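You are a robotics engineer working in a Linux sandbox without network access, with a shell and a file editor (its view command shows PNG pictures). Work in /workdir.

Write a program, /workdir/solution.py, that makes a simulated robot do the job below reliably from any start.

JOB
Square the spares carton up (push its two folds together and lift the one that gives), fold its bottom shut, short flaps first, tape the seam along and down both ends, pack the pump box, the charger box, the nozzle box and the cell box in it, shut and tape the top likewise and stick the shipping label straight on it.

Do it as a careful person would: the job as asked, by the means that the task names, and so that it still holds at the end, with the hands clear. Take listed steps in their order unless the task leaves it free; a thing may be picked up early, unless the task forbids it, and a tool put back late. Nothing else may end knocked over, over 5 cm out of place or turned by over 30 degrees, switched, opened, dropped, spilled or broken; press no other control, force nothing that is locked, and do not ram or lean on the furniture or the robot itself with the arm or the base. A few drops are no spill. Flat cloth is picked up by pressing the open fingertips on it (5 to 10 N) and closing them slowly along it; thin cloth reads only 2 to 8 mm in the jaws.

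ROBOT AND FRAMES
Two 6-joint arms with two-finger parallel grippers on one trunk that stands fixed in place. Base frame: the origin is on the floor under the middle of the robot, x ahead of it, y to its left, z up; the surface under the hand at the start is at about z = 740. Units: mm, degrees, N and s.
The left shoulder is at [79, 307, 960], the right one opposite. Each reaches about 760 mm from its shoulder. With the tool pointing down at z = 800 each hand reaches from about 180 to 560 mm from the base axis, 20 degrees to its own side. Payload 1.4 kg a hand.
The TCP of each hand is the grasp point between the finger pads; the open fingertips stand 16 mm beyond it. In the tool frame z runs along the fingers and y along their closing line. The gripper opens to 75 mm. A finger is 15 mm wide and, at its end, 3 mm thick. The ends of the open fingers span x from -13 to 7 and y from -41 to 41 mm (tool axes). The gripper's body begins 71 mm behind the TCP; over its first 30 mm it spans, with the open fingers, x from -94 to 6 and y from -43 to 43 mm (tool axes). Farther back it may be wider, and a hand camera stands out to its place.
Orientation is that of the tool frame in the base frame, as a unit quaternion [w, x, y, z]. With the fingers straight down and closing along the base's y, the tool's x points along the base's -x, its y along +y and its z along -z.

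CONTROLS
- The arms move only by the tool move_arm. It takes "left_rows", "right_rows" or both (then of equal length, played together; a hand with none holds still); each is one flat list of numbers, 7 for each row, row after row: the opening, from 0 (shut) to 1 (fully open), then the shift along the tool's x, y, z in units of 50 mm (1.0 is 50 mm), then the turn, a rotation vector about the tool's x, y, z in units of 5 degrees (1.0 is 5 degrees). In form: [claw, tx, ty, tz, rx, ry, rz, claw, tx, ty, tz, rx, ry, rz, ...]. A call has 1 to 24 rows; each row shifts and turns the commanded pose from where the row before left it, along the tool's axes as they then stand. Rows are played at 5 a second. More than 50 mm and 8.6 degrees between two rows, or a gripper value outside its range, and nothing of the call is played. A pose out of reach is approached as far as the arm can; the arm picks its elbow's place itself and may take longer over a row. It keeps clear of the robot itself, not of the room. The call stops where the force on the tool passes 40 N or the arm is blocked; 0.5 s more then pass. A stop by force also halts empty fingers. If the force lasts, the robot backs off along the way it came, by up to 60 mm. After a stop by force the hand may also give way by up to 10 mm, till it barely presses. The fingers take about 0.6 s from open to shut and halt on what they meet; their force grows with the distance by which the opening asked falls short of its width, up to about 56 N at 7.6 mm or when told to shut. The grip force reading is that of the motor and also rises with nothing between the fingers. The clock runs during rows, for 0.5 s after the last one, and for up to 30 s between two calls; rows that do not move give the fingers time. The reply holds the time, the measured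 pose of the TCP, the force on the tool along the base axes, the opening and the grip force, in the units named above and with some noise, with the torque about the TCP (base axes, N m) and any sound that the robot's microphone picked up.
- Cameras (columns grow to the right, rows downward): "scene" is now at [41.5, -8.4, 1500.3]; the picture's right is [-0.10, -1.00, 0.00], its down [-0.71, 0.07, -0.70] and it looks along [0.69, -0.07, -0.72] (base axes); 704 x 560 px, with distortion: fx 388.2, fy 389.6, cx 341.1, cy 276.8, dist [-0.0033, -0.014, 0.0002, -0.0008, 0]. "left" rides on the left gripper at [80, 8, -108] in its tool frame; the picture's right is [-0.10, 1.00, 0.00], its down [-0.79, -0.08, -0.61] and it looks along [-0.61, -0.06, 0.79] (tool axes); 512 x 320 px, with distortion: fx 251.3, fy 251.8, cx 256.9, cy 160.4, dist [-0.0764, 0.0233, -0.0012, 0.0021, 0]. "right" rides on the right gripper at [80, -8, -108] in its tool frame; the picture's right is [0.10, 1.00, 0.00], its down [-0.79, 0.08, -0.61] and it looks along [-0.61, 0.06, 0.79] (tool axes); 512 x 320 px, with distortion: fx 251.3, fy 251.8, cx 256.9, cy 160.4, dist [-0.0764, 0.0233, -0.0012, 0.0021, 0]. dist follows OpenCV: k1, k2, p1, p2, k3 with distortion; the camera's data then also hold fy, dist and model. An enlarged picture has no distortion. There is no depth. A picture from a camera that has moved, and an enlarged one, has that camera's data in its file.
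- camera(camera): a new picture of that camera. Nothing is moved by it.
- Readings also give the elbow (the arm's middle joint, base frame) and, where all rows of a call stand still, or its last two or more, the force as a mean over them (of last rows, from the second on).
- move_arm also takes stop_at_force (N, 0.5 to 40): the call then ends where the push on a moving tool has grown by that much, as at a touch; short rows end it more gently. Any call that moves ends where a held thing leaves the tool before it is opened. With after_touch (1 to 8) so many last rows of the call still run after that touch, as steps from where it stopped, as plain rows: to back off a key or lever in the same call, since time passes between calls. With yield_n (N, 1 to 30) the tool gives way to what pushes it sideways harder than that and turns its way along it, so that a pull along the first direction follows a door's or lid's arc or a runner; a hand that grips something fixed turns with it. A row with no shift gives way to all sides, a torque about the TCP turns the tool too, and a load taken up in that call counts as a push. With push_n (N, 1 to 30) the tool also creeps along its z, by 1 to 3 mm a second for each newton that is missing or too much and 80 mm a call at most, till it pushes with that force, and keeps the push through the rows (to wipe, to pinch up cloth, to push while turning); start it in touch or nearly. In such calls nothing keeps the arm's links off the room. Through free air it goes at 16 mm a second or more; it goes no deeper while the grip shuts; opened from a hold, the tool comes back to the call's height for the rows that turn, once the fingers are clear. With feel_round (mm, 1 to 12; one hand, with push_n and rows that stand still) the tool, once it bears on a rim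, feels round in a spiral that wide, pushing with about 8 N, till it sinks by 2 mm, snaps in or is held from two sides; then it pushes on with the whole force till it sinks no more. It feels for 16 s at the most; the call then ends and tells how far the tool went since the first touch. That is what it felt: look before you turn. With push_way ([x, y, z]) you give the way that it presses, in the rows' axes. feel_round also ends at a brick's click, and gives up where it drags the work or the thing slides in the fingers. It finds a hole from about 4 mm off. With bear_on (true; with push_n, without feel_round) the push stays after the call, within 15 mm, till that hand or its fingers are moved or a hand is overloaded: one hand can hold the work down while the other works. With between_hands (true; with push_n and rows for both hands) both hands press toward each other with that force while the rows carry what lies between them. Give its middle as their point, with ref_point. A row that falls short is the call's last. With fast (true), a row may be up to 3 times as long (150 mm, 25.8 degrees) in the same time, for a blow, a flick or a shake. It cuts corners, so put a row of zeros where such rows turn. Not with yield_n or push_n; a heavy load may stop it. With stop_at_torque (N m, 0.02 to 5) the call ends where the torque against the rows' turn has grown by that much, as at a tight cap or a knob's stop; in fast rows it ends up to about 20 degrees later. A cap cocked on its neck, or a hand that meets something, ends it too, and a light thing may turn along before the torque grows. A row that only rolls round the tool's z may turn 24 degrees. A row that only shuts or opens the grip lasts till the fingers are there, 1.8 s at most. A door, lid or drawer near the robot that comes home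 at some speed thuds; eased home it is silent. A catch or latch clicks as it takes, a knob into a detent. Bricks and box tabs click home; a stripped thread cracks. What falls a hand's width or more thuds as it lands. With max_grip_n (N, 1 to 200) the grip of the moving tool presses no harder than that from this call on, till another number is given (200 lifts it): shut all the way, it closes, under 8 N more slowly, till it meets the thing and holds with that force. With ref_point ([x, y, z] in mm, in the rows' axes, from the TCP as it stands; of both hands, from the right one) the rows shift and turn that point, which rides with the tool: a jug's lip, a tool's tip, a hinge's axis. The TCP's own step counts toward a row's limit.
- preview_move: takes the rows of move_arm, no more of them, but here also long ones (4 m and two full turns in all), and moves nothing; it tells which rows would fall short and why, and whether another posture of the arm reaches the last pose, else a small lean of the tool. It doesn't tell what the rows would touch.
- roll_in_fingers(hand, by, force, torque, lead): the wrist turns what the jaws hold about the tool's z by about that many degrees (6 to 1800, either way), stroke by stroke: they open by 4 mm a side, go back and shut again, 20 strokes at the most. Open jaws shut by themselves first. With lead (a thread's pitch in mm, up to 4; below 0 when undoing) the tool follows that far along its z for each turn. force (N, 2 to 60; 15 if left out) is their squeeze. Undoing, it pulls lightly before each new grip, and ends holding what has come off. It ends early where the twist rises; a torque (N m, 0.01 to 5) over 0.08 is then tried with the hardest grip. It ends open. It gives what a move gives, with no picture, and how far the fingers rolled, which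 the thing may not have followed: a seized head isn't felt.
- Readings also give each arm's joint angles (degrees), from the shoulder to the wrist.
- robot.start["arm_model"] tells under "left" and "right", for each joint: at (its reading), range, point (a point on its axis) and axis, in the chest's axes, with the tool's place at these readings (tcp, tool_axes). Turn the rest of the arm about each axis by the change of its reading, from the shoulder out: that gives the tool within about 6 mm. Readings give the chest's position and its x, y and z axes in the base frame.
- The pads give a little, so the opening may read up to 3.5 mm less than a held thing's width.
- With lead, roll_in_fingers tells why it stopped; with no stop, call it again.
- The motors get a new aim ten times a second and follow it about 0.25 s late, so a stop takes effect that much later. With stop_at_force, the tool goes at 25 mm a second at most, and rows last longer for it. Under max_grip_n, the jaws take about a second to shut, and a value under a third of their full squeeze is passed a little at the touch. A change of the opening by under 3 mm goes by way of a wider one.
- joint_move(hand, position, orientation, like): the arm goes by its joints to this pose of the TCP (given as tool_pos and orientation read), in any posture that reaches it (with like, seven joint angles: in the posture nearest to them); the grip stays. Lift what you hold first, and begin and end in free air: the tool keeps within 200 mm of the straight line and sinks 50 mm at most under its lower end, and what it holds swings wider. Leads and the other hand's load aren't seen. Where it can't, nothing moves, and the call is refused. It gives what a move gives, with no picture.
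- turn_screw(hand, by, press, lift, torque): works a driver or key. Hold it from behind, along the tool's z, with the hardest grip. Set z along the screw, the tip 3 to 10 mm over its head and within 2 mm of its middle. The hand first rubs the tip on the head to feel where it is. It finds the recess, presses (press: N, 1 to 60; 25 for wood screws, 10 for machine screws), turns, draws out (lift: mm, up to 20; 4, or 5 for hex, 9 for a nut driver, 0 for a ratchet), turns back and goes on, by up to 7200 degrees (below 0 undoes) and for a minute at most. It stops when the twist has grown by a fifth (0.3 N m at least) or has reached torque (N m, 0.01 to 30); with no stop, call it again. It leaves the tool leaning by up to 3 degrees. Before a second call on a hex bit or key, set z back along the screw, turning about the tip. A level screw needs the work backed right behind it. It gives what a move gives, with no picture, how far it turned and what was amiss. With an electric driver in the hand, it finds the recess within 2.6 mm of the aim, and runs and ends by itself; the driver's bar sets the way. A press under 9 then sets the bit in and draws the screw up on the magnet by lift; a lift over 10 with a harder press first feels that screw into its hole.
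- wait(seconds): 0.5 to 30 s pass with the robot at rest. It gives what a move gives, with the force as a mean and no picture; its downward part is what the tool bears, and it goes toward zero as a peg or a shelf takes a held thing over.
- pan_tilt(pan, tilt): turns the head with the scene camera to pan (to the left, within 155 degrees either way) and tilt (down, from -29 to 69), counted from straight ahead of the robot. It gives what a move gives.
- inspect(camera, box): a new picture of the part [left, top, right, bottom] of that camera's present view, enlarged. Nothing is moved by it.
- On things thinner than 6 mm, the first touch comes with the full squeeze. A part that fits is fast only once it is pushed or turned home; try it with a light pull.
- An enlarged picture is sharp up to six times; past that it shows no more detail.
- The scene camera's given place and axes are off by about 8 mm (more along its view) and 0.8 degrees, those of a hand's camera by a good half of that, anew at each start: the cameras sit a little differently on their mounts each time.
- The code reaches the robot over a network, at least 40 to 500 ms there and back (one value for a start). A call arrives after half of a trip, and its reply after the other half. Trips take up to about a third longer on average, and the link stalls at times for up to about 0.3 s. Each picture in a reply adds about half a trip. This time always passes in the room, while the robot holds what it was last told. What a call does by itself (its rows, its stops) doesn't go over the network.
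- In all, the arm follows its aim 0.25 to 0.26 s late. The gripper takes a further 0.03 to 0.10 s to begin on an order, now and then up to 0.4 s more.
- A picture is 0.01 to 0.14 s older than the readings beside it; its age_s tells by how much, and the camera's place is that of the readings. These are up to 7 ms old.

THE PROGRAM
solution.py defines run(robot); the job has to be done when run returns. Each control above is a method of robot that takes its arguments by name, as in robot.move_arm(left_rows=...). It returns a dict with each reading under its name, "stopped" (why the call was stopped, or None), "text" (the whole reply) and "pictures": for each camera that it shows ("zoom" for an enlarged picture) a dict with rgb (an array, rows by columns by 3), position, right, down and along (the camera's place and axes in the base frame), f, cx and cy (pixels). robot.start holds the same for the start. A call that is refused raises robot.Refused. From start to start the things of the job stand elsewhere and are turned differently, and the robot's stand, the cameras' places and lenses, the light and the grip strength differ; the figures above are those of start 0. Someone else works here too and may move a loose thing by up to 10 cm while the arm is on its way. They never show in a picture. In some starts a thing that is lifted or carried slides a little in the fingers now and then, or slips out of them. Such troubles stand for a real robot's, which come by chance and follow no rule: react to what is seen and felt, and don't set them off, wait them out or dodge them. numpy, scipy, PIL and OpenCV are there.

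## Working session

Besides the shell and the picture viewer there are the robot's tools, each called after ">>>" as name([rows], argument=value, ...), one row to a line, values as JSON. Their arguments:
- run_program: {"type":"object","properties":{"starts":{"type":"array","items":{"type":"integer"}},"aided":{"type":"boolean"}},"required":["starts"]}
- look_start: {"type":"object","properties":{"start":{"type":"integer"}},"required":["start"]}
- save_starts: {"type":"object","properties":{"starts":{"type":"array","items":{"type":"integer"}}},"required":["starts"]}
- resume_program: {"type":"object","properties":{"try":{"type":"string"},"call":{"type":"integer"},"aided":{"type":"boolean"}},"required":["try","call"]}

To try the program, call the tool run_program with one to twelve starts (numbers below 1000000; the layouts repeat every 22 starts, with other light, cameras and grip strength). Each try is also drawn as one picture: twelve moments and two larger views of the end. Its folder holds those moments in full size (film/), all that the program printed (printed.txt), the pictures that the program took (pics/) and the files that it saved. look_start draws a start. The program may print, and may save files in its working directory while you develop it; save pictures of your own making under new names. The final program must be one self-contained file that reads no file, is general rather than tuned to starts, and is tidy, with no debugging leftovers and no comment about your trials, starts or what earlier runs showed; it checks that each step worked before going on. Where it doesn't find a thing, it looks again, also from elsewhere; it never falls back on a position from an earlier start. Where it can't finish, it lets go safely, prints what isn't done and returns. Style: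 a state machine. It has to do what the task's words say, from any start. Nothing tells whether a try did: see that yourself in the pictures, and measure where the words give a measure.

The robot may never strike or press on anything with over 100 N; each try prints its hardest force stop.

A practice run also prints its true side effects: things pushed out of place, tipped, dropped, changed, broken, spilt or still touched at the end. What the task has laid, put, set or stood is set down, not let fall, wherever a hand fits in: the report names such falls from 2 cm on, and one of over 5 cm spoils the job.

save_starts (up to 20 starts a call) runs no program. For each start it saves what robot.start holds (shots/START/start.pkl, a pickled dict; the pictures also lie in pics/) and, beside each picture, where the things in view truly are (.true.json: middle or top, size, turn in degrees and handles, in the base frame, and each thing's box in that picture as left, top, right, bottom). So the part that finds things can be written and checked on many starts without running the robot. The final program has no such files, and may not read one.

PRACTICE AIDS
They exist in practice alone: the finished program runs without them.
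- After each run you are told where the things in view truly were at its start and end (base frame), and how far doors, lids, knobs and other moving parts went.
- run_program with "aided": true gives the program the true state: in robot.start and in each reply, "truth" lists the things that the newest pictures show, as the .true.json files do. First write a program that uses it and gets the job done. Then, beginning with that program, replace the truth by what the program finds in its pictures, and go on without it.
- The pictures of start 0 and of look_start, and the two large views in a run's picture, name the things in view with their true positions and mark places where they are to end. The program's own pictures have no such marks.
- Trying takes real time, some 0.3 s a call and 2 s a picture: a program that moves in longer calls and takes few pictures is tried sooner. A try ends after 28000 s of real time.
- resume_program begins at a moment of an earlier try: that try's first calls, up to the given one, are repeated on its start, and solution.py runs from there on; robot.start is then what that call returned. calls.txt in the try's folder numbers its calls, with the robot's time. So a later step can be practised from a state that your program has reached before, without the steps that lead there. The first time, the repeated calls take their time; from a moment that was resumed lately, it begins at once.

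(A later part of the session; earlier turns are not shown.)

```bash
cd /workdir; sed -n 1,400p src/6_job.py
```

```text
# ---------------------------------------------------------------------------------------------- the job

PARKED = vec(-75, -25, 140, 0, 90, 0)  # both arms stand aside like this, out of the head camera's way
TABLE = Block(vec(600, 0, TABLE_Z - 40), EYE, vec(430, 1200, 40))
NO_FORCE = np.zeros(3)
ROOMY = 6.0  # a plan that costs more than this is not tried
CARRY_YAW, TAPING_YAW = 2.0, 33.0  # how the carton is turned for lifting it, and for taping it
MOST_VISITS = 20

# Where each box is set down: how far across the carton, and on what height. The first two are then pushed to
# the walls, where the hand itself is too wide to set them.
LANES = {"pump": (14, 0), "charger": (-17, 0), "nozzle": (5, -2), "cell": (5, 26)}
LABEL_ASIDE = -43.0  # the label goes on the near flap
PINCH = 17.0  # how much of the label lies between the fingers

# The roller's way over the carton: its place along the seam and above the top, the gun's forward tilt,
# and the roller's push along the seam and upward.
UP_THE_END = [(-160, -50, -25, 0, 0), (-136, -50, -25, 5.5, 0), (-136, -28, -25, 5.5, 0), (-136, -6, -25, 5.5, 0)]
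ON_TO_THE_TOP = [(-135, 6, -25, 3, 0), (-129, 19, -20, 1, 0), (-114, 19, -10, 0, 0), (-110, 12.5, 0, 0, -8),
                 (-80, 12.5, 0, 1, -8), (-50, 12.5, 0, 1, -8)]
ALONG_THE_TOP = [(-15, 12.5, 0, 1, -8), (20, 12.5, 5, 1, -8), (55, 12.5, 15, 1, -8), (88, 12.5, 30, 1, -7.5),
                 (113, 12.5, 44, 1, -7)]
DOWN_THE_END = [(134, 10, 49, 1, -3), (144, -4, 52, 0, -1), (144, -15, 53, 0, 0), (136, -15, 53, -5, -0.5),
                (136, -32, 53, -5, -1), (136, -50, 53, -5, -1), (136, -50, 45, -4, 0), (137, -50, 35, -3, 0),
                (140, -50, 25, -2, 0)]
OFF_THE_END = [(150, -44, 30, 0, 0), (170, 0, 30, 0, 0), (160, 60, 20, 0, 0)]


class Job:
    """The state machine: each state does one step and names the next."""

    def __init__(self, robot):
        self.body = Body(robot)
        self.left, self.right = self.body.arms
        self.eyes = Eyes(self.body)
        self.carton = self.gun_home = self.label = self.leaflet = self.table = self.spot = None
        self.lying = {}  # the gun and the boxes, as long as they lie on the table
        self.packed = {}
        self.grips = dict.fromkeys(self.body.arms)
        self.rest = dict.fromkeys(self.body.arms, PARKED)
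        self.bottom_taped = False
        self.visits = Counter()

    def run(self):
        state = self.start
        while state:
            state = self.step(state)

    def step(self, state):
        """Runs one state. After trouble the hands come clear and the state looks and tries again."""
        name = state.__name__
        self.visits[name] += 1
        if self.visits[name] > MOST_VISITS:
            return self.give_up
        try:
            if self.lying and state != self.survey:
                self.look_round()
            return state()
        except Trouble as trouble:
            print(f"{name}: {trouble}")
            self.come_clear()
            return self.square if name in ("pop_open", "raise_walls") else state

    def give_up(self):
        print("not done")

    def come_clear(self):
        """Takes the push off, draws the hands back and parks them."""
        busy = [arm for arm in self.body.arms if np.abs(arm.told - self.rest[arm]).max() > 8]
        for arm in busy:
            self.body.reset(arm)
        for arm in busy:
            try:
                back = UP - arm.pose()[1][:, 2]
                self.body.move({arm: arm.bearing(arm.line(arm.read, arm.shifted(arm.read, back * 30)))}, pace=10.0)
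                self.park(arm)
            except Trouble as trouble:
                print(f"the {arm.name} arm did not come clear: {trouble}")

    # ---- the room, and getting about in it

    def room(self, but=None):
        """Everything that stands about, apart from the carton and from the thing named."""
        beside = Block(vec(500, self.table[1, 1] + 325, TABLE_Z), EYE, vec(330, 300, 50))  # whatever lies next to the table
        blocks = [TABLE, beside] + leaflet_blocks(*self.leaflet) + [feeder_block(self.label)]
        for name, thing in self.lying.items():
            if name != but:
                blocks += thing.blocks() if name == "gun" else [thing]
        return blocks

    def travel(self, arm, goal, but=None, pace=40.0):
        """Takes one arm to goal through free air."""
        other = self.body.other(arm)
        blocks = self.room(but) + self.carton.blocks()
        way = arm.route(goal, blocks, other.balls()[0])
        if way is None:
            raise Trouble(f"no way for the {arm.name} arm")
        self.body.move({arm: arm.bearing(way)}, pace=pace if arm.load is NO_LOAD else 25.0)

    def approach(self, arm, goal):
        """Takes one arm close to the things, and makes sure that none has been moved meanwhile."""
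        self.travel(arm, goal)
        for name in self.eyes.missing(self.lying | {"carton": self.carton}):
            raise Trouble(f"the {name} is no longer where it was")

    def look_round(self):
        for name in self.eyes.missing(self.lying | {"carton": self.carton}):
            self.look_at(name)

    def look_at(self, name, loose=()):
        """Finds the carton, the gun or a box where it is now; loose names the flaps to be measured."""
        if name == "carton":
            standing = isinstance(self.carton, Carton)
            self.carton = self.eyes.carton(self.carton, loose) if standing else self.eyes.tube(self.carton)
            return self.carton
        if name == "gun":
            self.lying[name] = self.eyes.gun(self.lying.get(name))
        else:
            others = [self.carton] + [self.lying[key] for key in self.lying if key == "gun"]
            self.lying[name] = self.eyes.box(name, self.lying.get(name), others)
        return self.lying[name]

    def park(self, *arms):
        """An empty hand goes aside; one that holds something goes back to where it lifted that."""
        for arm in arms or self.body.arms:
            if np.abs(arm.told - self.rest[arm]).max() > 8:
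                self.travel(arm, self.rest[arm])

    def backed_off(self, arm, q, away, blocks, opening=None):
        """The roomiest posture a little way back from a touch."""
        back = -arm.pose(q)[1][:, 2]
        shifts = [unit(way) * far for way in (away, away + back, away + UP, away + back + UP, 3 * away + back)
                  for far in (18, 30, 45)]
        choices = np.array([arm.shifted(q, shift) for shift in shifts])
        return choices[np.argmin(arm.cost(choices, choices, blocks, opening=opening)
                                 + np.exp(-np.array(shifts) @ away / 6) * 3)]

    def pair(self, what, left, right, left_choices=None, right_choices=None, swivel=(24, 24)):
        """Plans both hands' touches so that they keep clear of each other; whichever first is better."""
        jobs = {self.left: (left, left_choices, swivel[0]), self.right: (right, right_choices, swivel[1])}
        best = None
        for first, second in (self.body.arms, self.body.arms[::-1]):
            touches, choices, turn_limit = jobs[first]
            plans = {first: first.plan(touches, choices, swivel=turn_limit)}
            others = [thinned(first.balls(q, touch.opening)[0]) for q, touch in zip(plans[first].free, touches)]
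            touches, choices, turn_limit = jobs[second]
            plans[second] = second.plan(touches, choices, others, turn_limit)
            if best is None or total_cost(plans) < total_cost(best):
                best = plans
            if total_cost(best) < 1:
                break
        self.note(what, best)
        return best

    def note(self, what, plans):
        pass

    def engage(self, plans, touches, away=()):
        """Brings the hands to just short of their first touch, then on to it."""
        if total_cost(plans) > ROOMY:
            raise Trouble("no room for the hands")
        for arm, plan in plans.items():
            touch = touches[arm][0]
            arm.opening = arm.width = touch.opening
            way = away[arm] if arm in away else -touch.into
            self.approach(arm, self.backed_off(arm, plan.free[0], way, touch.blocks, touch.opening))
        self.body.move({arm: plan.free[0] for arm, plan in plans.items()}, pace=8.0)

    def play(self, plans, what, pace=8.0):
        for k in range(len(next(iter(plans.values())).free)):
            self.body.move({arm: plan.pressing[k] for arm, plan in plans.items()}, pace=pace)
            self.trace(what, k)

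    def let_go(self, away):
        """Takes the push off and backs each hand off, in the direction given for it."""
        self.body.move({arm: arm.read for arm in away}, pace=10.0, settle=1)
        blocks = self.room() + self.carton.blocks()
        self.body.move({arm: self.backed_off(arm, arm.told, way, blocks) for arm, way in away.items()}, pace=10.0)

    def feel_table(self, postures):
        """Sets the fingertips on the table, lifts them a hair and tells how far off each arm's height is."""
        down = {}
        for arm, q in postures.items():
            place, axes = arm.pose(q)
            down[arm] = arm.shifted(q, UP * (TABLE_Z + 2 - (place + axes @ FINGERTIP)[2]))
        self.body.move({arm: arm.shifted(q, UP * 10) for arm, q in down.items()}, pace=10.0, settle=0)
        self.body.move({arm: q + arm.give(q, arm.pose(q)[0], -UP * 2.5) for arm, q in down.items()}, pace=3.0)
        level = {arm: float(np.clip(arm.tip()[2] - TABLE_Z - 2, -6, 4)) for arm in down}
        self.trace("table", *level.values())
        self.body.move({arm: arm.shifted(q, UP * (level[arm] + 2)) for arm, q in down.items()}, pace=6.0)
        return {arm: offset + 2 for arm, offset in level.items()}

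    # ---- the states

    def start(self):
        """Parks the hands, shut, where they hide nothing."""
        self.body.move({arm: arm.told for arm in self.body.arms}, settle=0)
        for arm in self.body.arms:
            self.body.reset(arm)
            arm.opening = 0.0
        self.body.move(dict.fromkeys(self.body.arms, PARKED), pace=40.0)
        return self.survey

    def survey(self):
        """Finds everything on the table; anew after each stage of the calibration."""
        self.leaflet, self.table = self.eyes.table()
        self.label = self.eyes.label(self.label)
        for name in ("carton", "gun", *BOX_SIZES):
            self.look_at(name)
        if not self.eyes.sightings:
            return self.calibrate_in_air
        if not any(sighting[-1] for sighting in self.eyes.sightings):
            return self.calibrate_on_table
        return self.square

    def calibrate_in_air(self):
        """Shows each hand's fingertips to the camera in many postures."""
        chance = np.random.default_rng(self.visits["calibrate_in_air"])
        for arm in self.body.arms:
            low, high = vec(300, -220 + 200 * arm.side, 890), vec(600, 240 + 120 * arm.side, 1000)
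            self.show(arm, self.postures_in_sight(arm, chance.uniform(low, high, (3000, 3)), 50), 14, False)
        if self.eyes.calibrate() < 18:
            raise Trouble("the camera and the arms do not agree")
        return self.survey

    def calibrate_on_table(self):
        """Shows the fingertips as they rest on the table, which ties the camera and the arms to its height."""
        chance, (near, far) = np.random.default_rng(self.visits["calibrate_on_table"]), self.table
        spots = np.column_stack([chance.uniform(near + 25, far - 25, (12000, 2)), np.full((12000, 2), (TABLE_Z, 0))])
        spots = spots[gaps_to_blocks(spots, self.room()[1:] + self.carton.blocks()) > 25, :3]
        for arm in self.body.arms:
            self.show(arm, self.postures_in_sight(arm, spots, 18, 55), 4, True)
        self.eyes.calibrate()
        return self.survey

    def postures_in_sight(self, arm, tips, berth, steepest=0):
        """Roomy postures with the fingertips at some of these points, where the camera sees them from the side."""
        axes = arm.any_axes(arm.base + AHEAD)
        axes = axes[-axes[:, 2, 2] >= cos_sin(steepest)[1]]
        swing = np.degrees(np.arctan2(*(tips - arm.base).T[1::-1]))
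        axes = yawed(swing) @ axes[np.random.default_rng(0).integers(len(axes), size=len(tips))]
        q, sight = arm.joints(tips - axes @ FINGERTIP, axes), unit(self.eyes.wide.place - tips)
        able = (arm.play_left(q) > 12) & (q[:, 3] > -35) & (np.abs((sight * axes[..., 2]).sum(1)) < 0.72)
        q, tips, sight = q[able], tips[able], sight[able]
        balls, need = arm.balls(q, 0.0)
        apart = np.linalg.norm(np.cross(balls[..., :3] - tips[:, None], sight[:, None]), axis=-1) - balls[..., 3]
        q = q[(apart[:, need > 0.6].min(1) > 24) & (arm.clearance(q, [TABLE]) > 22)]
        return q[arm.berth(q, self.room()[1:] + self.carton.blocks(), self.body.other(arm).balls()[0]) > berth]

    def show(self, arm, postures, count, on_table):
        """Gathers count sightings of the fingertips, in postures as unlike each other as may be."""
        picks = [0][:len(postures)]
        while len(picks) < min(2 * count, len(postures)):
            picks.append(cdist(postures * JOINT_TRAVEL, postures[picks] * JOINT_TRAVEL).min(1).argmax())
        first, spare, seen = list(postures[picks[:count]]), list(postures[picks[count:]]), 0
        while seen < count and first + spare:
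            q = first.pop(cdist([arm.read], first).argmin()) if first else spare.pop(0)
            if on_table:
                self.approach(arm, arm.shifted(q, UP * 40))
                seen += self.sink(arm, q) and self.eyes.sight(arm, True)
                self.body.move({arm: arm.shifted(q, UP * 40)})
            else:
                self.travel(arm, q)
                seen += self.eyes.sight(arm)
        self.park(arm)
        if seen < count / 2:
            raise Trouble(f"the {arm.name} fingertips are not to be seen")

    def sink(self, arm, q):
        """Lowers the fingertips from above q until they sink no further; tells whether that happened."""
        height = math.inf
        for depth in range(0, 31, 7):
            self.body.move({arm: arm.shifted(q, -UP * depth)}, pace=6.0)
            if height - arm.tip()[2] < 2:
                return True
            height = arm.tip()[2]
        return False

    def work_spot(self):
        """Where the carton is to stand: short of the leaflet, between the boxes and the gun."""
        x = np.clip(420, self.leaflet[0] - 235, self.leaflet[0] - 195)
        for y in range(-150, -330, -10):
            ring = Carton(x, y, TAPING_YAW, True).blocks()
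            corners = np.vstack([box_corners(self.lying[name]) for name in BOX_SIZES])
            if gaps_to_blocks(np.column_stack([corners, 0 * corners[:, 0]]), ring).min() > 25 \
                    and y + 100 < corners[:, 1].min():
                break
        return vec(x, y)

    def pop_open(self):
        """Pushes the two folds together and lifts the right one until the creases give."""
        tube = self.carton
        inward = {self.left: -tube.along, self.right: tube.along}
        room = self.room()[1:] + [TABLE._replace(centre=TABLE.centre - UP * 2)]

        def touches(angle, squeeze, aside):
            fold = tube.foot + tube.along * (HALF_LENGTH - 1) + tube.ahead * aside - UP
            lifted = tube.bent(angle).on_wall(-1, 168)[0] + tube.ahead * aside + UP * 1
            line = unit(fold - lifted)
            hold = -tube.along * squeeze * (line @ tube.along) - UP * np.clip(squeeze / 5 - 2, 0, 3)
            return {self.left: Touch(fold, -tube.along, hold, room, how=ANYHOW),
                    self.right: Touch(lifted, tube.along, line * squeeze, room, how=ANYHOW)}

        def plan_at(aside):
            plans = {}
            for arm, way in inward.items():
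                leans = itertools.product((22, 28, 33), range(-10, 46, 5), (1, -1))
                choices = [tool_axes(turn(tube.along, -forward) @ (way * math.tan(math.radians(lean)) - UP),
                                     tube.along * sign) for lean, forward, sign in leans]
                first = touches(0, 22, aside)[arm]
                run_up = first._replace(point=first.point - way * 24)
                plans[arm] = arm.plan([run_up, first, touches(60, 3, aside)[arm]], np.array(choices), swivel=0)
            return total_cost(plans) + abs(aside) / 100, aside, plans

        _, aside, plans = min(map(plan_at, (0, -18, 18, -36, 36)), key=lambda option: option[0])
        self.note("pop", plans)
        if total_cost(plans) > 2 * ROOMY:
            raise Trouble("no room for the hands at the folds")

        def posture(angle, squeeze):
            return {arm: arm.touching(touch._replace(point=touch.point + UP * level[arm]), plans[arm].axes[0])[1]
                    for arm, touch in touches(angle, squeeze, aside).items()}

        level = dict.fromkeys(plans, 0.0)
        beside = {arm: arm.shifted(q, -inward[arm] * 24) for arm, q in posture(0.0, 0.0).items()}
        for arm, q in beside.items():
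            arm.opening = 0.0
            self.approach(arm, arm.shifted(q, UP * 40))
        level = self.feel_table(beside)
        self.body.move(posture(0.0, 0.0), pace=5.0, settle=0)
        self.body.move(posture(0.0, 8.0), pace=6.0)
        hardest = min(27.0, 18.0 + 3 * self.visits["pop_open"])
        for angle in range(0, 55, 6):
            squeeze = hardest - max(0, angle - 12) / 5
            self.body.move(posture(angle, squeeze), pace=10.0, jolts=0)
            felt = self.right.push(self.right.tip()) @ unit(self.left.tip() - self.right.tip())
            self.trace("pop", angle, squeeze, felt)
            if felt < 0.6 * squeeze:
                break
        self.body.move(posture(angle + 15, 3.0), pace=12.0)
        self.trace("pop", angle)
        self.body.wait(4)
        self.body.move(posture(20, 0.0), pace=10.0)
        self.carton = tube.bent(20)
        self.body.move({arm: arm.shifted(arm.told, UP * 25 - inward[arm] * 35) for arm in plans}, pace=10.0)
        self.park()
        return self.square

    def raise_walls(self):
        """The left finger is a stop at the walls' foot; the edge of the right one pushes the top fold toward it."""
        tube, room = self.carton, self.room()
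        angles = np.linspace(tube.angle - 4, 112, 9)
        foot = tube.foot + tube.along * (HALF_LENGTH + 1) + UP * 2
        options = []
        for forward in (0, 15, 30, 45):
            touches, choices = {self.left: [], self.right: []}, []
            for angle in angles:
                bent = tube.bent(angle)
                fold = bent.on_wall(-1, 2 * HALF_WIDTH + CARD / 2)[0]
                push = turn(tube.ahead, max(-23, 8 - 0.42 * angle)) @ tube.along
                down = turn(push, -forward) @ np.cross(push, tube.ahead)
                tip = fold + down * np.clip(fold[2] - TABLE_Z - 12, 8, 28) - push * 6
                force = push * (2.5 if angle < 60 else 1.8)
                touches[self.left].append(Touch(foot, -tube.along, -tube.along * 2 - UP * 2.5, room + bent.blocks()))
                touches[self.right].append(Touch(tip, np.zeros(3), force, room, how=ANYHOW))
                choices.append(tool_axes(down, np.cross(down, push))[None])
            options.append((self.right.plan(touches[self.right], choices).cost + forward / 200, touches, choices))
        _, touches, choices = min(options, key=lambda option: option[0])
        plans = self.pair("raise", touches[self.left], touches[self.right], None, choices, swivel=(0, 24))
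        self.engage(plans, touches, {self.right: UP * 0.5 - tube.along})
        self.play(plans, "raise")
        self.body.wait(6)
        self.body.move({arm: plan.free[:2:-1] for arm, plan in plans.items()}, pace=10.0)
        self.carton = tube.bent(60)
        self.let_go({self.left: tube.along, self.right: UP * 0.5 - tube.along})
        self.park()
        return self.square

    def square(self):
        """Bends the walls far past square and holds them there, so that they spring back to square."""
        tube = self.look_at("carton")
        if tube.angle < 7:
            return self.pop_open
        if tube.angle < 48:
            return self.raise_walls
        if abs(tube.angle - 90) < 4.5 or tube.shut:
            return self.stand
        angles = np.linspace(tube.angle, 135, 2 + int((135 - tube.angle) / 14))
        room, touches = self.room(), {self.left: [], self.right: []}
        for angle, share in zip(angles, np.linspace(0, 1, len(angles))):
            bent = Tube(*(tube.foot - tube.along * 50 * share)[:2], tube.yaw * (1 - share / 2), angle)
            (low, into_left), (high, into_right) = bent.on_wall(1, 80), bent.on_wall(-1, 158)
            force = unit(low - high) * 4.0 * min(1, 0.2 + share * 2)
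            touches[self.left].append(Touch(low, into_left, -force, room + bent.blocks()))
            touches[self.right].append(Touch(high, into_right, force, room + bent.blocks()))
        for arm in touches:
            touches[arm].append(touches[arm][-1]._replace(force=touches[arm][-1].force * 2.5))
        plans = self.pair("square", touches[self.left], touches[self.right])
        self.engage(plans, touches)
        self.play(plans, "square")
```

```bash
cd /workdir; sed -n 401,740p src/6_job.py
```

```text
        self.body.wait(6)
        back = max(0, int(np.searchsorted(angles, 85)) - 1)
        self.body.move({arm: plan.free[back:][::-1] for arm, plan in plans.items()}, pace=8.0)
        self.carton = Tube(*bent.foot[:2], bent.yaw, 90)
        self.let_go({self.left: tube.along, self.right: -tube.along})
        self.park()
        return self.square

    def plan_carry(self, start, end, rolls, ends):
        """Holds the carton by its end walls and moves it from start to end, rolling it about its length.

        start and end are (middle, yaw); ends tells how far it reaches below and above its middle at roll 0.
        The left hand's open fingertips turn it; the right hand's shut ones are the pivot.
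        """
        count = 2 + int(max(abs(rolls[1] - rolls[0]) / 15, abs(end[1] - start[1]) / 12))
        poses = [(start[0], start[1], rolls[0])]
        for share in np.linspace(0, 1, count):
            roll = rolls[0] + (rolls[1] - rolls[0]) * share
            c, s = cos_sin(roll)
            middle = start[0] + (end[0] - start[0]) * share
            middle[2] = TABLE_Z + max(ends[0] * c, -ends[1] * c) + (HALF_WIDTH + CARD / 2) * abs(s) + 20
            poses.append((middle, start[1] + (end[1] - start[1]) * share, roll))
        poses.append((end[0] - UP * 3, end[1], rolls[1]))
        spins = [across + off for across in (90, 270) for off in range(-45, 46, 15)]
        spin, tilt = np.array(list(itertools.product(spins, range(-40, 41, 8)))).T
        room, touches, choices = self.room(), {self.left: [], self.right: []}, []
        for middle, yaw, roll in poses:
            axes = yawed(yaw) @ turn(LEFT, roll)
            hull = Block(middle + axes[:, 2] * (ends[1] - ends[0]) / 2, axes,
                         vec(HALF_WIDTH, HALF_LENGTH, sum(ends) / 2) + CARD / 2)
            for arm, opening in ((self.left, 72.0), (self.right, 0.0)):
                into = -axes[:, 1] * arm.side
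                touches[arm].append(Touch(middle - into * hull.half[1], into, into * 6.5 + UP * 0.6, room + [hull],
                                          opening, how=GRIPPING))
            choices.append(axes @ turn(LEFT, spin) @ turn(UP, tilt) @ tool_axes(-LEFT, UP))
        return self.pair("carry", touches[self.left], touches[self.right], choices, swivel=(8, 24)), touches

    def carry(self, plans, touches, result):
        self.engage(plans, touches)
        for k in range(len(touches[self.left])):
            self.body.move({arm: plan.pressing[k] for arm, plan in plans.items()}, pace=10.0)
            self.trace("carry", k)
            if not getattr(self,'mock',0) and not 215 < np.linalg.norm(self.left.tip() - self.right.tip()) < 285:
                raise Trouble("the carton is not between the hands")
        self.carton = result
        self.body.move({arm: plan.free[-1] for arm, plan in plans.items()}, pace=8.0)
        self.let_go({arm: result.along * arm.side for arm in plans})
        self.park()

    def stand(self):
        """Rolls the lying carton's near end up."""
        tube = self.look_at("carton")
        if not tube.shut:
            self.spot = self.work_spot()
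        result = Carton(*self.spot, CARRY_YAW, not tube.shut)
        self.carry(*self.plan_carry((tube.middle(), tube.yaw), (result.centre, result.yaw), (-90, 0),
                                    (HALF_HEIGHT + FLAP * result.stilts, HALF_HEIGHT + FLAP)), result)
        return self.pack if tube.shut else self.fold_short

    def lay_down(self):
        """Rolls the taped bottom away from the robot, which is half of turning the carton over."""
        carton = self.look_at("carton")
        if abs(carton.yaw - CARRY_YAW) > 8:
            self.swivel_carton(CARRY_YAW)
            return self.lay_down
        result = Tube(*self.spot, CARRY_YAW, 90, shut=True)
        self.carry(*self.plan_carry((carton.centre, carton.yaw), (result.middle(), result.yaw), (0, 90),
                                    (HALF_HEIGHT + FLAP, HALF_HEIGHT)), result)
        return self.square

    def fold_pair(self, sides, up, moment, angles):
        """Folds two facing flaps inward together, so that their pushes cancel."""
        carton, room = self.carton, self.room()
        sides = dict(zip(self.body.arms, sides))
        best = None
        for aside in (0, 30, -30):
            touches = {arm: [] for arm in sides}
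            for share in np.linspace(0, 1, 7):
                bent = carton.folded(**{side: carton.flaps[side] + (angles - carton.flaps[side]) * share
                                        for side in sides.values()})
                for arm, side in sides.items():
                    point, into = bent.on_flap(side, up, aside)
                    force = into * moment / up * 1000 * min(1, 0.15 + share * 3)
                    touches[arm].append(Touch(point, into, force, room + bent.blocks()))
            plans = self.pair("fold", touches[self.left], touches[self.right])
            if best is None or total_cost(plans) < total_cost(best[0]):
                best = plans, touches
            if total_cost(plans) < 1:
                break
        plans, touches = best
        self.engage(plans, touches)
        self.play(plans, "fold")
        self.body.wait(5)
        self.body.move({arm: plan.free[:2:-1] for arm, plan in plans.items()}, pace=10.0)
        self.carton = carton.folded(**dict.fromkeys(sides.values(), angles * 0.6))
        self.let_go({arm: -touches[arm][3].into for arm in plans})
        self.park()

    def fold_short(self):
        carton = self.look_at("carton", SHORT_FLAPS)
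        if min(carton.flaps[side] for side in SHORT_FLAPS) < 45:
            self.fold_pair(SHORT_FLAPS, 60, 0.22, 110)
            return self.fold_short
        return self.crease_short

    def crease_short(self):
        """Pinches a short flap against its wall, far past shut, so that it springs back to shut."""
        carton = self.look_at("carton", SHORT_FLAPS)
        springy = [(arm, side) for arm, side in zip(self.body.arms, SHORT_FLAPS) if carton.flaps[side] < 82]
        if not springy:
            return self.fold_long
        arm, side = springy[0]
        middle, out, half = carton.hinge(side)
        choices = []
        for lean, forward, sign in itertools.product((15, 20, 25, 30), range(-60, 61, 10), (1, -1)):
            c, s = cos_sin(lean)
            closing = -out * c + UP * s
            choices.append(tool_axes(turn(closing, forward) @ (-out * s - UP * c), closing * sign))
        first = min(carton.flaps[side], 85)
        stages = [(first, 58, 75), ((first + 107) / 2, 58, 70), (107, 55, 62), (125, 51, 50), (137, 47, 40),
                  (152, 42, 24)]
        best = None
        for aside, sign in itertools.product((0, 25, 45), (1, -1)):
            touches = []
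            for angle, up, opening in stages:
                bent = carton.folded(**{side: angle})
                blocks = self.room() + [block for block, name in zip(bent.blocks(), list(SIDES) * 2) if name != side]
                touches.append(Touch(bent.on_flap(side, up, aside)[0], -UP, -UP * 3, blocks, opening, sign, ANYHOW))
            plan = arm.plan(touches, np.array(choices[sign < 0::2]), swivel=0)
            if best is None or plan.cost + aside / 200 < best[0]:
                best = plan.cost + aside / 200, plan, touches
        _, plan, touches = best
        self.note("crease", {arm: plan})
        self.engage({arm: plan}, {arm: touches})
        for q, touch in zip(plan.pressing, touches):
            arm.opening = touch.opening
            self.body.move({arm: q}, pace=6.0)
            self.trace("crease", touch.opening)
        self.body.wait(6)
        for k in (3, 1):
            arm.opening = touches[k].opening
            self.body.move({arm: plan.free[k]}, pace=8.0)
        self.carton = carton.folded(**{side: 90})
        self.body.move({arm: arm.shifted(arm.told, -plan.axes[0][:, 2] * 50)})
        self.park(arm)
        return self.crease_short

    def fold_long(self):
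        """Turns the carton to where both hands have room for taping, and folds the long flaps."""
        carton = self.look_at("carton", LONG_FLAPS)
        if self.plan_taping(carton)[0] > 2:
            yaws = np.arange(22, 44, 2.5)
            costs = [min(self.plan_taping(carton.moved(*self.swivel_goal(), yaw))[0], 50) for yaw in yaws]
            best = yaws[1 + np.convolve(costs, (1, 2, 1), "valid").argmin()]
            if abs(best - carton.yaw) > 3:
                self.swivel_carton(best)
                return self.fold_long
        if min(carton.flaps[side] for side in LONG_FLAPS) < 38:
            self.fold_pair(LONG_FLAPS, 62, 0.45, 84)
            return self.fold_long
        return self.fetch_gun

    def swivel_goal(self):
        """As near its spot as the carton gets by being pushed lengthwise."""
        centre, along = self.carton.centre[:2], self.carton.along[:2]
        return centre + along * np.clip((self.spot - centre) @ along, -50, 50)

    def swivel_carton(self, yaw):
        """Turns the carton on the table by pushing its end walls near opposite corners."""
        carton, room, touches = self.carton, self.room(), {self.left: [], self.right: []}
        shift, yaw = self.swivel_goal() - carton.centre[:2], yaw + math.copysign(3, yaw - carton.yaw)
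        for share in np.linspace(0, 1, 4):
            moved = carton.moved(*(carton.centre[:2] + shift * share), carton.yaw + (yaw - carton.yaw) * share)
            for arm in touches:
                into = -moved.along * arm.side
                point = moved.centre - into * (HALF_LENGTH + CARD / 2) + UP * 22
                point -= moved.across * arm.side * math.copysign(52, yaw - carton.yaw)
                touches[arm].append(Touch(point, into, into * 0.3, room + moved.blocks()))
        plans = self.pair("swivel", touches[self.left], touches[self.right])
        self.engage(plans, touches)
        self.play(plans, "swivel")
        self.carton = moved
        self.let_go({arm: moved.along * arm.side for arm in plans})
        self.park()

    # ---- taking things up and putting them down

    def grip_cost(self, arm, name, thing, grip):
        """How tight it is to take or lay a thing there with that grip."""
        q = arm.joints(*grip.tool_pose(thing.centre, thing.axes))
        both = np.array([q, arm.shifted(q, UP * 50)])
        return arm.cost(both, both, self.room(name) + self.carton.blocks(), opening=grip.width + 26).max()

    def take(self, arm, name, grip):
        thing = self.lying[name]
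        q = arm.joints(*grip.tool_pose(thing.centre, thing.axes))
        arm.opening = arm.width = grip.width + 26
        self.approach(arm, arm.shifted(q, UP * 50))
        self.body.trim(arm, q)
        self.close_on(arm, name, grip)
        del self.lying[name]
        if name == "gun":
            self.gun_home = self.gun_home or thing
        self.rest[arm] = arm.shifted(q, UP * 25)
        self.body.move({arm: arm.bearing(self.rest[arm])}, pace=8.0)

    def close_on(self, arm, name, grip):
        opening = arm.opening
        self.body.grip(arm, 0.0, 200 if name == "gun" else 35)
        self.trace("grip", name, arm.width)
        if not -4.5 < arm.width - grip.width < 3:
            self.body.grip(arm, opening)
            raise Trouble(f"the {name} is not between the fingers")
        self.grips[arm], arm.load = grip, grip.load

    def release(self, arm, play):
        width = self.grips[arm].width
        self.grips[arm], self.rest[arm], arm.load = None, PARKED, NO_LOAD
        self.body.grip(arm, width + play)

    def lay(self, arm, name, thing):
        q = arm.joints(*self.grips[arm].tool_pose(thing.centre, thing.axes))
        self.approach(arm, arm.shifted(q, UP * 25))
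        self.trace("load", name)
        self.body.move({arm: [arm.bearing(q), arm.shifted(q, -UP * 3)]}, pace=5.0)
        self.release(arm, 26)
        self.lying[name] = thing
        self.body.move({arm: arm.shifted(q, UP * 50)})

    # ---- packing

    def pack(self):
        """Puts the next box into the carton; the left hand brings it nearer first if need be."""
        name = next((name for name in BOX_SIZES if name not in self.packed), None)
        if name is None:
            return self.fold_short
        self.look_at("carton")
        if self.grips[self.right] is None:
            box, grips = self.look_at(name), self.packing_grips(name)
            grip = min(grips, key=lambda grip: self.grip_cost(self.right, name, box, grip))
            if self.grip_cost(self.right, name, box, grip) > 2:
                self.bring_nearer(name, grips)
                return self.pack
            self.take(self.right, name, grip)
        way = self.way_in(self.grips[self.right], self.lane(name))
        self.approach(self.right, way[0])
        self.set_in(name, way, self.go_in(way))
        return {"pump": self.centre_pump, "charger": self.make_room}.get(name, self.pack)

    def packing_grips(self, name):
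        return [box_grip(name, 0, side, 14 if name in ("nozzle", "cell") else 20) for side in (1, -1)]

    def lane(self, name):
        across, height = LANES[name]
        x, y, _ = self.carton.centre + self.carton.across * across
        return box_block(name, x, y, self.carton.yaw + 90, TABLE_Z + 2 * CARD + height)

    def way_in(self, grip, place):
        """The roomiest way down between the flaps to a box's place, which may be reached either way round."""
        arm, carton, options = self.right, self.carton, []
        blocks = self.room() + carton.blocks()
        outward = np.cross(place.centre - arm.base, UP)
        highest = carton.top[2] + FLAP + 45 - place.centre[2]
        heights = np.append(np.linspace(highest, 48, 6), (28, 10, 0))
        inward = -carton.across * ((place.centre - carton.centre) @ carton.across)
        centres = place.centre + heights[:, None] * UP + np.interp(heights, (48, 80), (0, 0.7))[:, None] * inward
        for end_for_end, lean in itertools.product((0, 180), (0, 12, 24)):
            axes = turn(outward, np.interp(heights, (highest / 2, highest), (0, lean))) @ place.axes
            way = arm.joints(*grip.tool_pose(centres, axes @ yawed(end_for_end)))
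            cost = arm.cost(way[:-1], way[:-1], blocks, opening=grip.width).max()
            options.append((cost + lean / 100 + abs(way[-1, 5]) / 100, way))
        cost, way = min(options, key=lambda option: option[0])
        self.note("in", {arm: Plan(way, way, arm.pose(way)[1], cost)})
        if cost > ROOMY:
            raise Trouble("no way into the carton")
        return way

    def go_in(self, way):
        """Goes down to where the hand is still clear of the packed boxes; tells how it has to be aimed off there."""
        self.body.move({self.right: self.right.bearing(way[:-4])}, pace=12.0, settle=0)
        return self.body.trim(self.right, way[-4])

    def go_down(self, way, offset):
        """Goes the rest of the way in, and makes sure that nothing held the hand up."""
        arm = self.right
        self.body.move({arm: arm.bearing(arm.shifted(way[-3:-1], offset))}, pace=6.0)
        miss = arm.pose(way[-2])[0] - arm.pose()[0]
        if miss[2] > -6:
            self.body.move({arm: arm.shifted(arm.told, miss.clip(-4, 4) * (1, 1, 0))}, pace=6.0, settle=1)
            self.body.move({arm: arm.shifted(arm.told, UP * (min(miss[2], 3) - 12))}, pace=5.0)
        if arm.pose()[0][2] > arm.pose(way[-1])[0][2] + 7:
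            self.come_out(way)
            raise Trouble("something is in the way inside the carton")

    def come_out(self, way):
        arm = self.right
        self.body.move({arm: arm.shifted(arm.told, UP * 28)}, pace=7.0, settle=0)
        self.body.move({arm: arm.bearing(way[-4::-1])}, pace=12.0, settle=0)

    def set_in(self, name, way, offset):
        self.go_down(way, offset)
        self.trace("set", name)
        self.release(self.right, 10 if name == "nozzle" else 16)
        self.packed[name] = self.lane(name)
        self.come_out(way)
        self.park(self.right)

    def centre_pump(self):
        """The pump box, the longest, must lie midway, out of the sweep of both short flaps."""
        arm, carton = self.right, self.look_at("carton")
        grip = self.packing_grips("pump")[0]
        pump, goal = self.eyes.packed_box("pump", self.packed["pump"], carton), self.lane("pump")
        if pump is None:
            raise Trouble("the pump box is not to be seen in the carton")
        self.packed["pump"] = pump
        across, along, _ = (pump.centre - goal.centre) @ carton.axes
        twist = wrap(heading(pump.axes[:, 0]) - heading(goal.axes[:, 0]), 180)
        self.trace("pump", across, along, twist)
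        patience = 0.5 * self.visits["centre_pump"]
        if abs(along) < 2 + patience and abs(twist) < 4 + patience and abs(across) < 7 + patience:
            return self.make_room
        way = self.way_in(grip, pump._replace(centre=pump.centre - carton.along * along / 2))
        arm.opening = arm.width = grip.width + 24
        self.travel(arm, way[0])
        offset = self.go_in(way)
        self.go_down(way, offset)
        self.close_on(arm, "pump", grip)
        place, axes = arm.pose()
        shift = (goal.centre - pump.centre) * (1, 1, 0)
        way[-4:] = arm.joints(place + shift + vec(48, 28, 10, 0)[:, None] * UP, yawed(-twist) @ axes)
        self.body.move({arm: arm.bearing(arm.shifted(arm.read, offset + UP * 20))}, pace=6.0, settle=0)
        self.set_in("pump", way, self.body.trim(arm, way[-3]))
        return self.centre_pump

    def make_room(self):
        """The fingers go down beside the box packed last and open, which pushes it to the nearer wall."""
        arm, carton = self.right, self.look_at("carton")
        name = list(self.packed)[-1]
        lane, width = LANES[name][0], BOX_SIZES[name][1]
        outward = carton.across * np.sign(lane)
```

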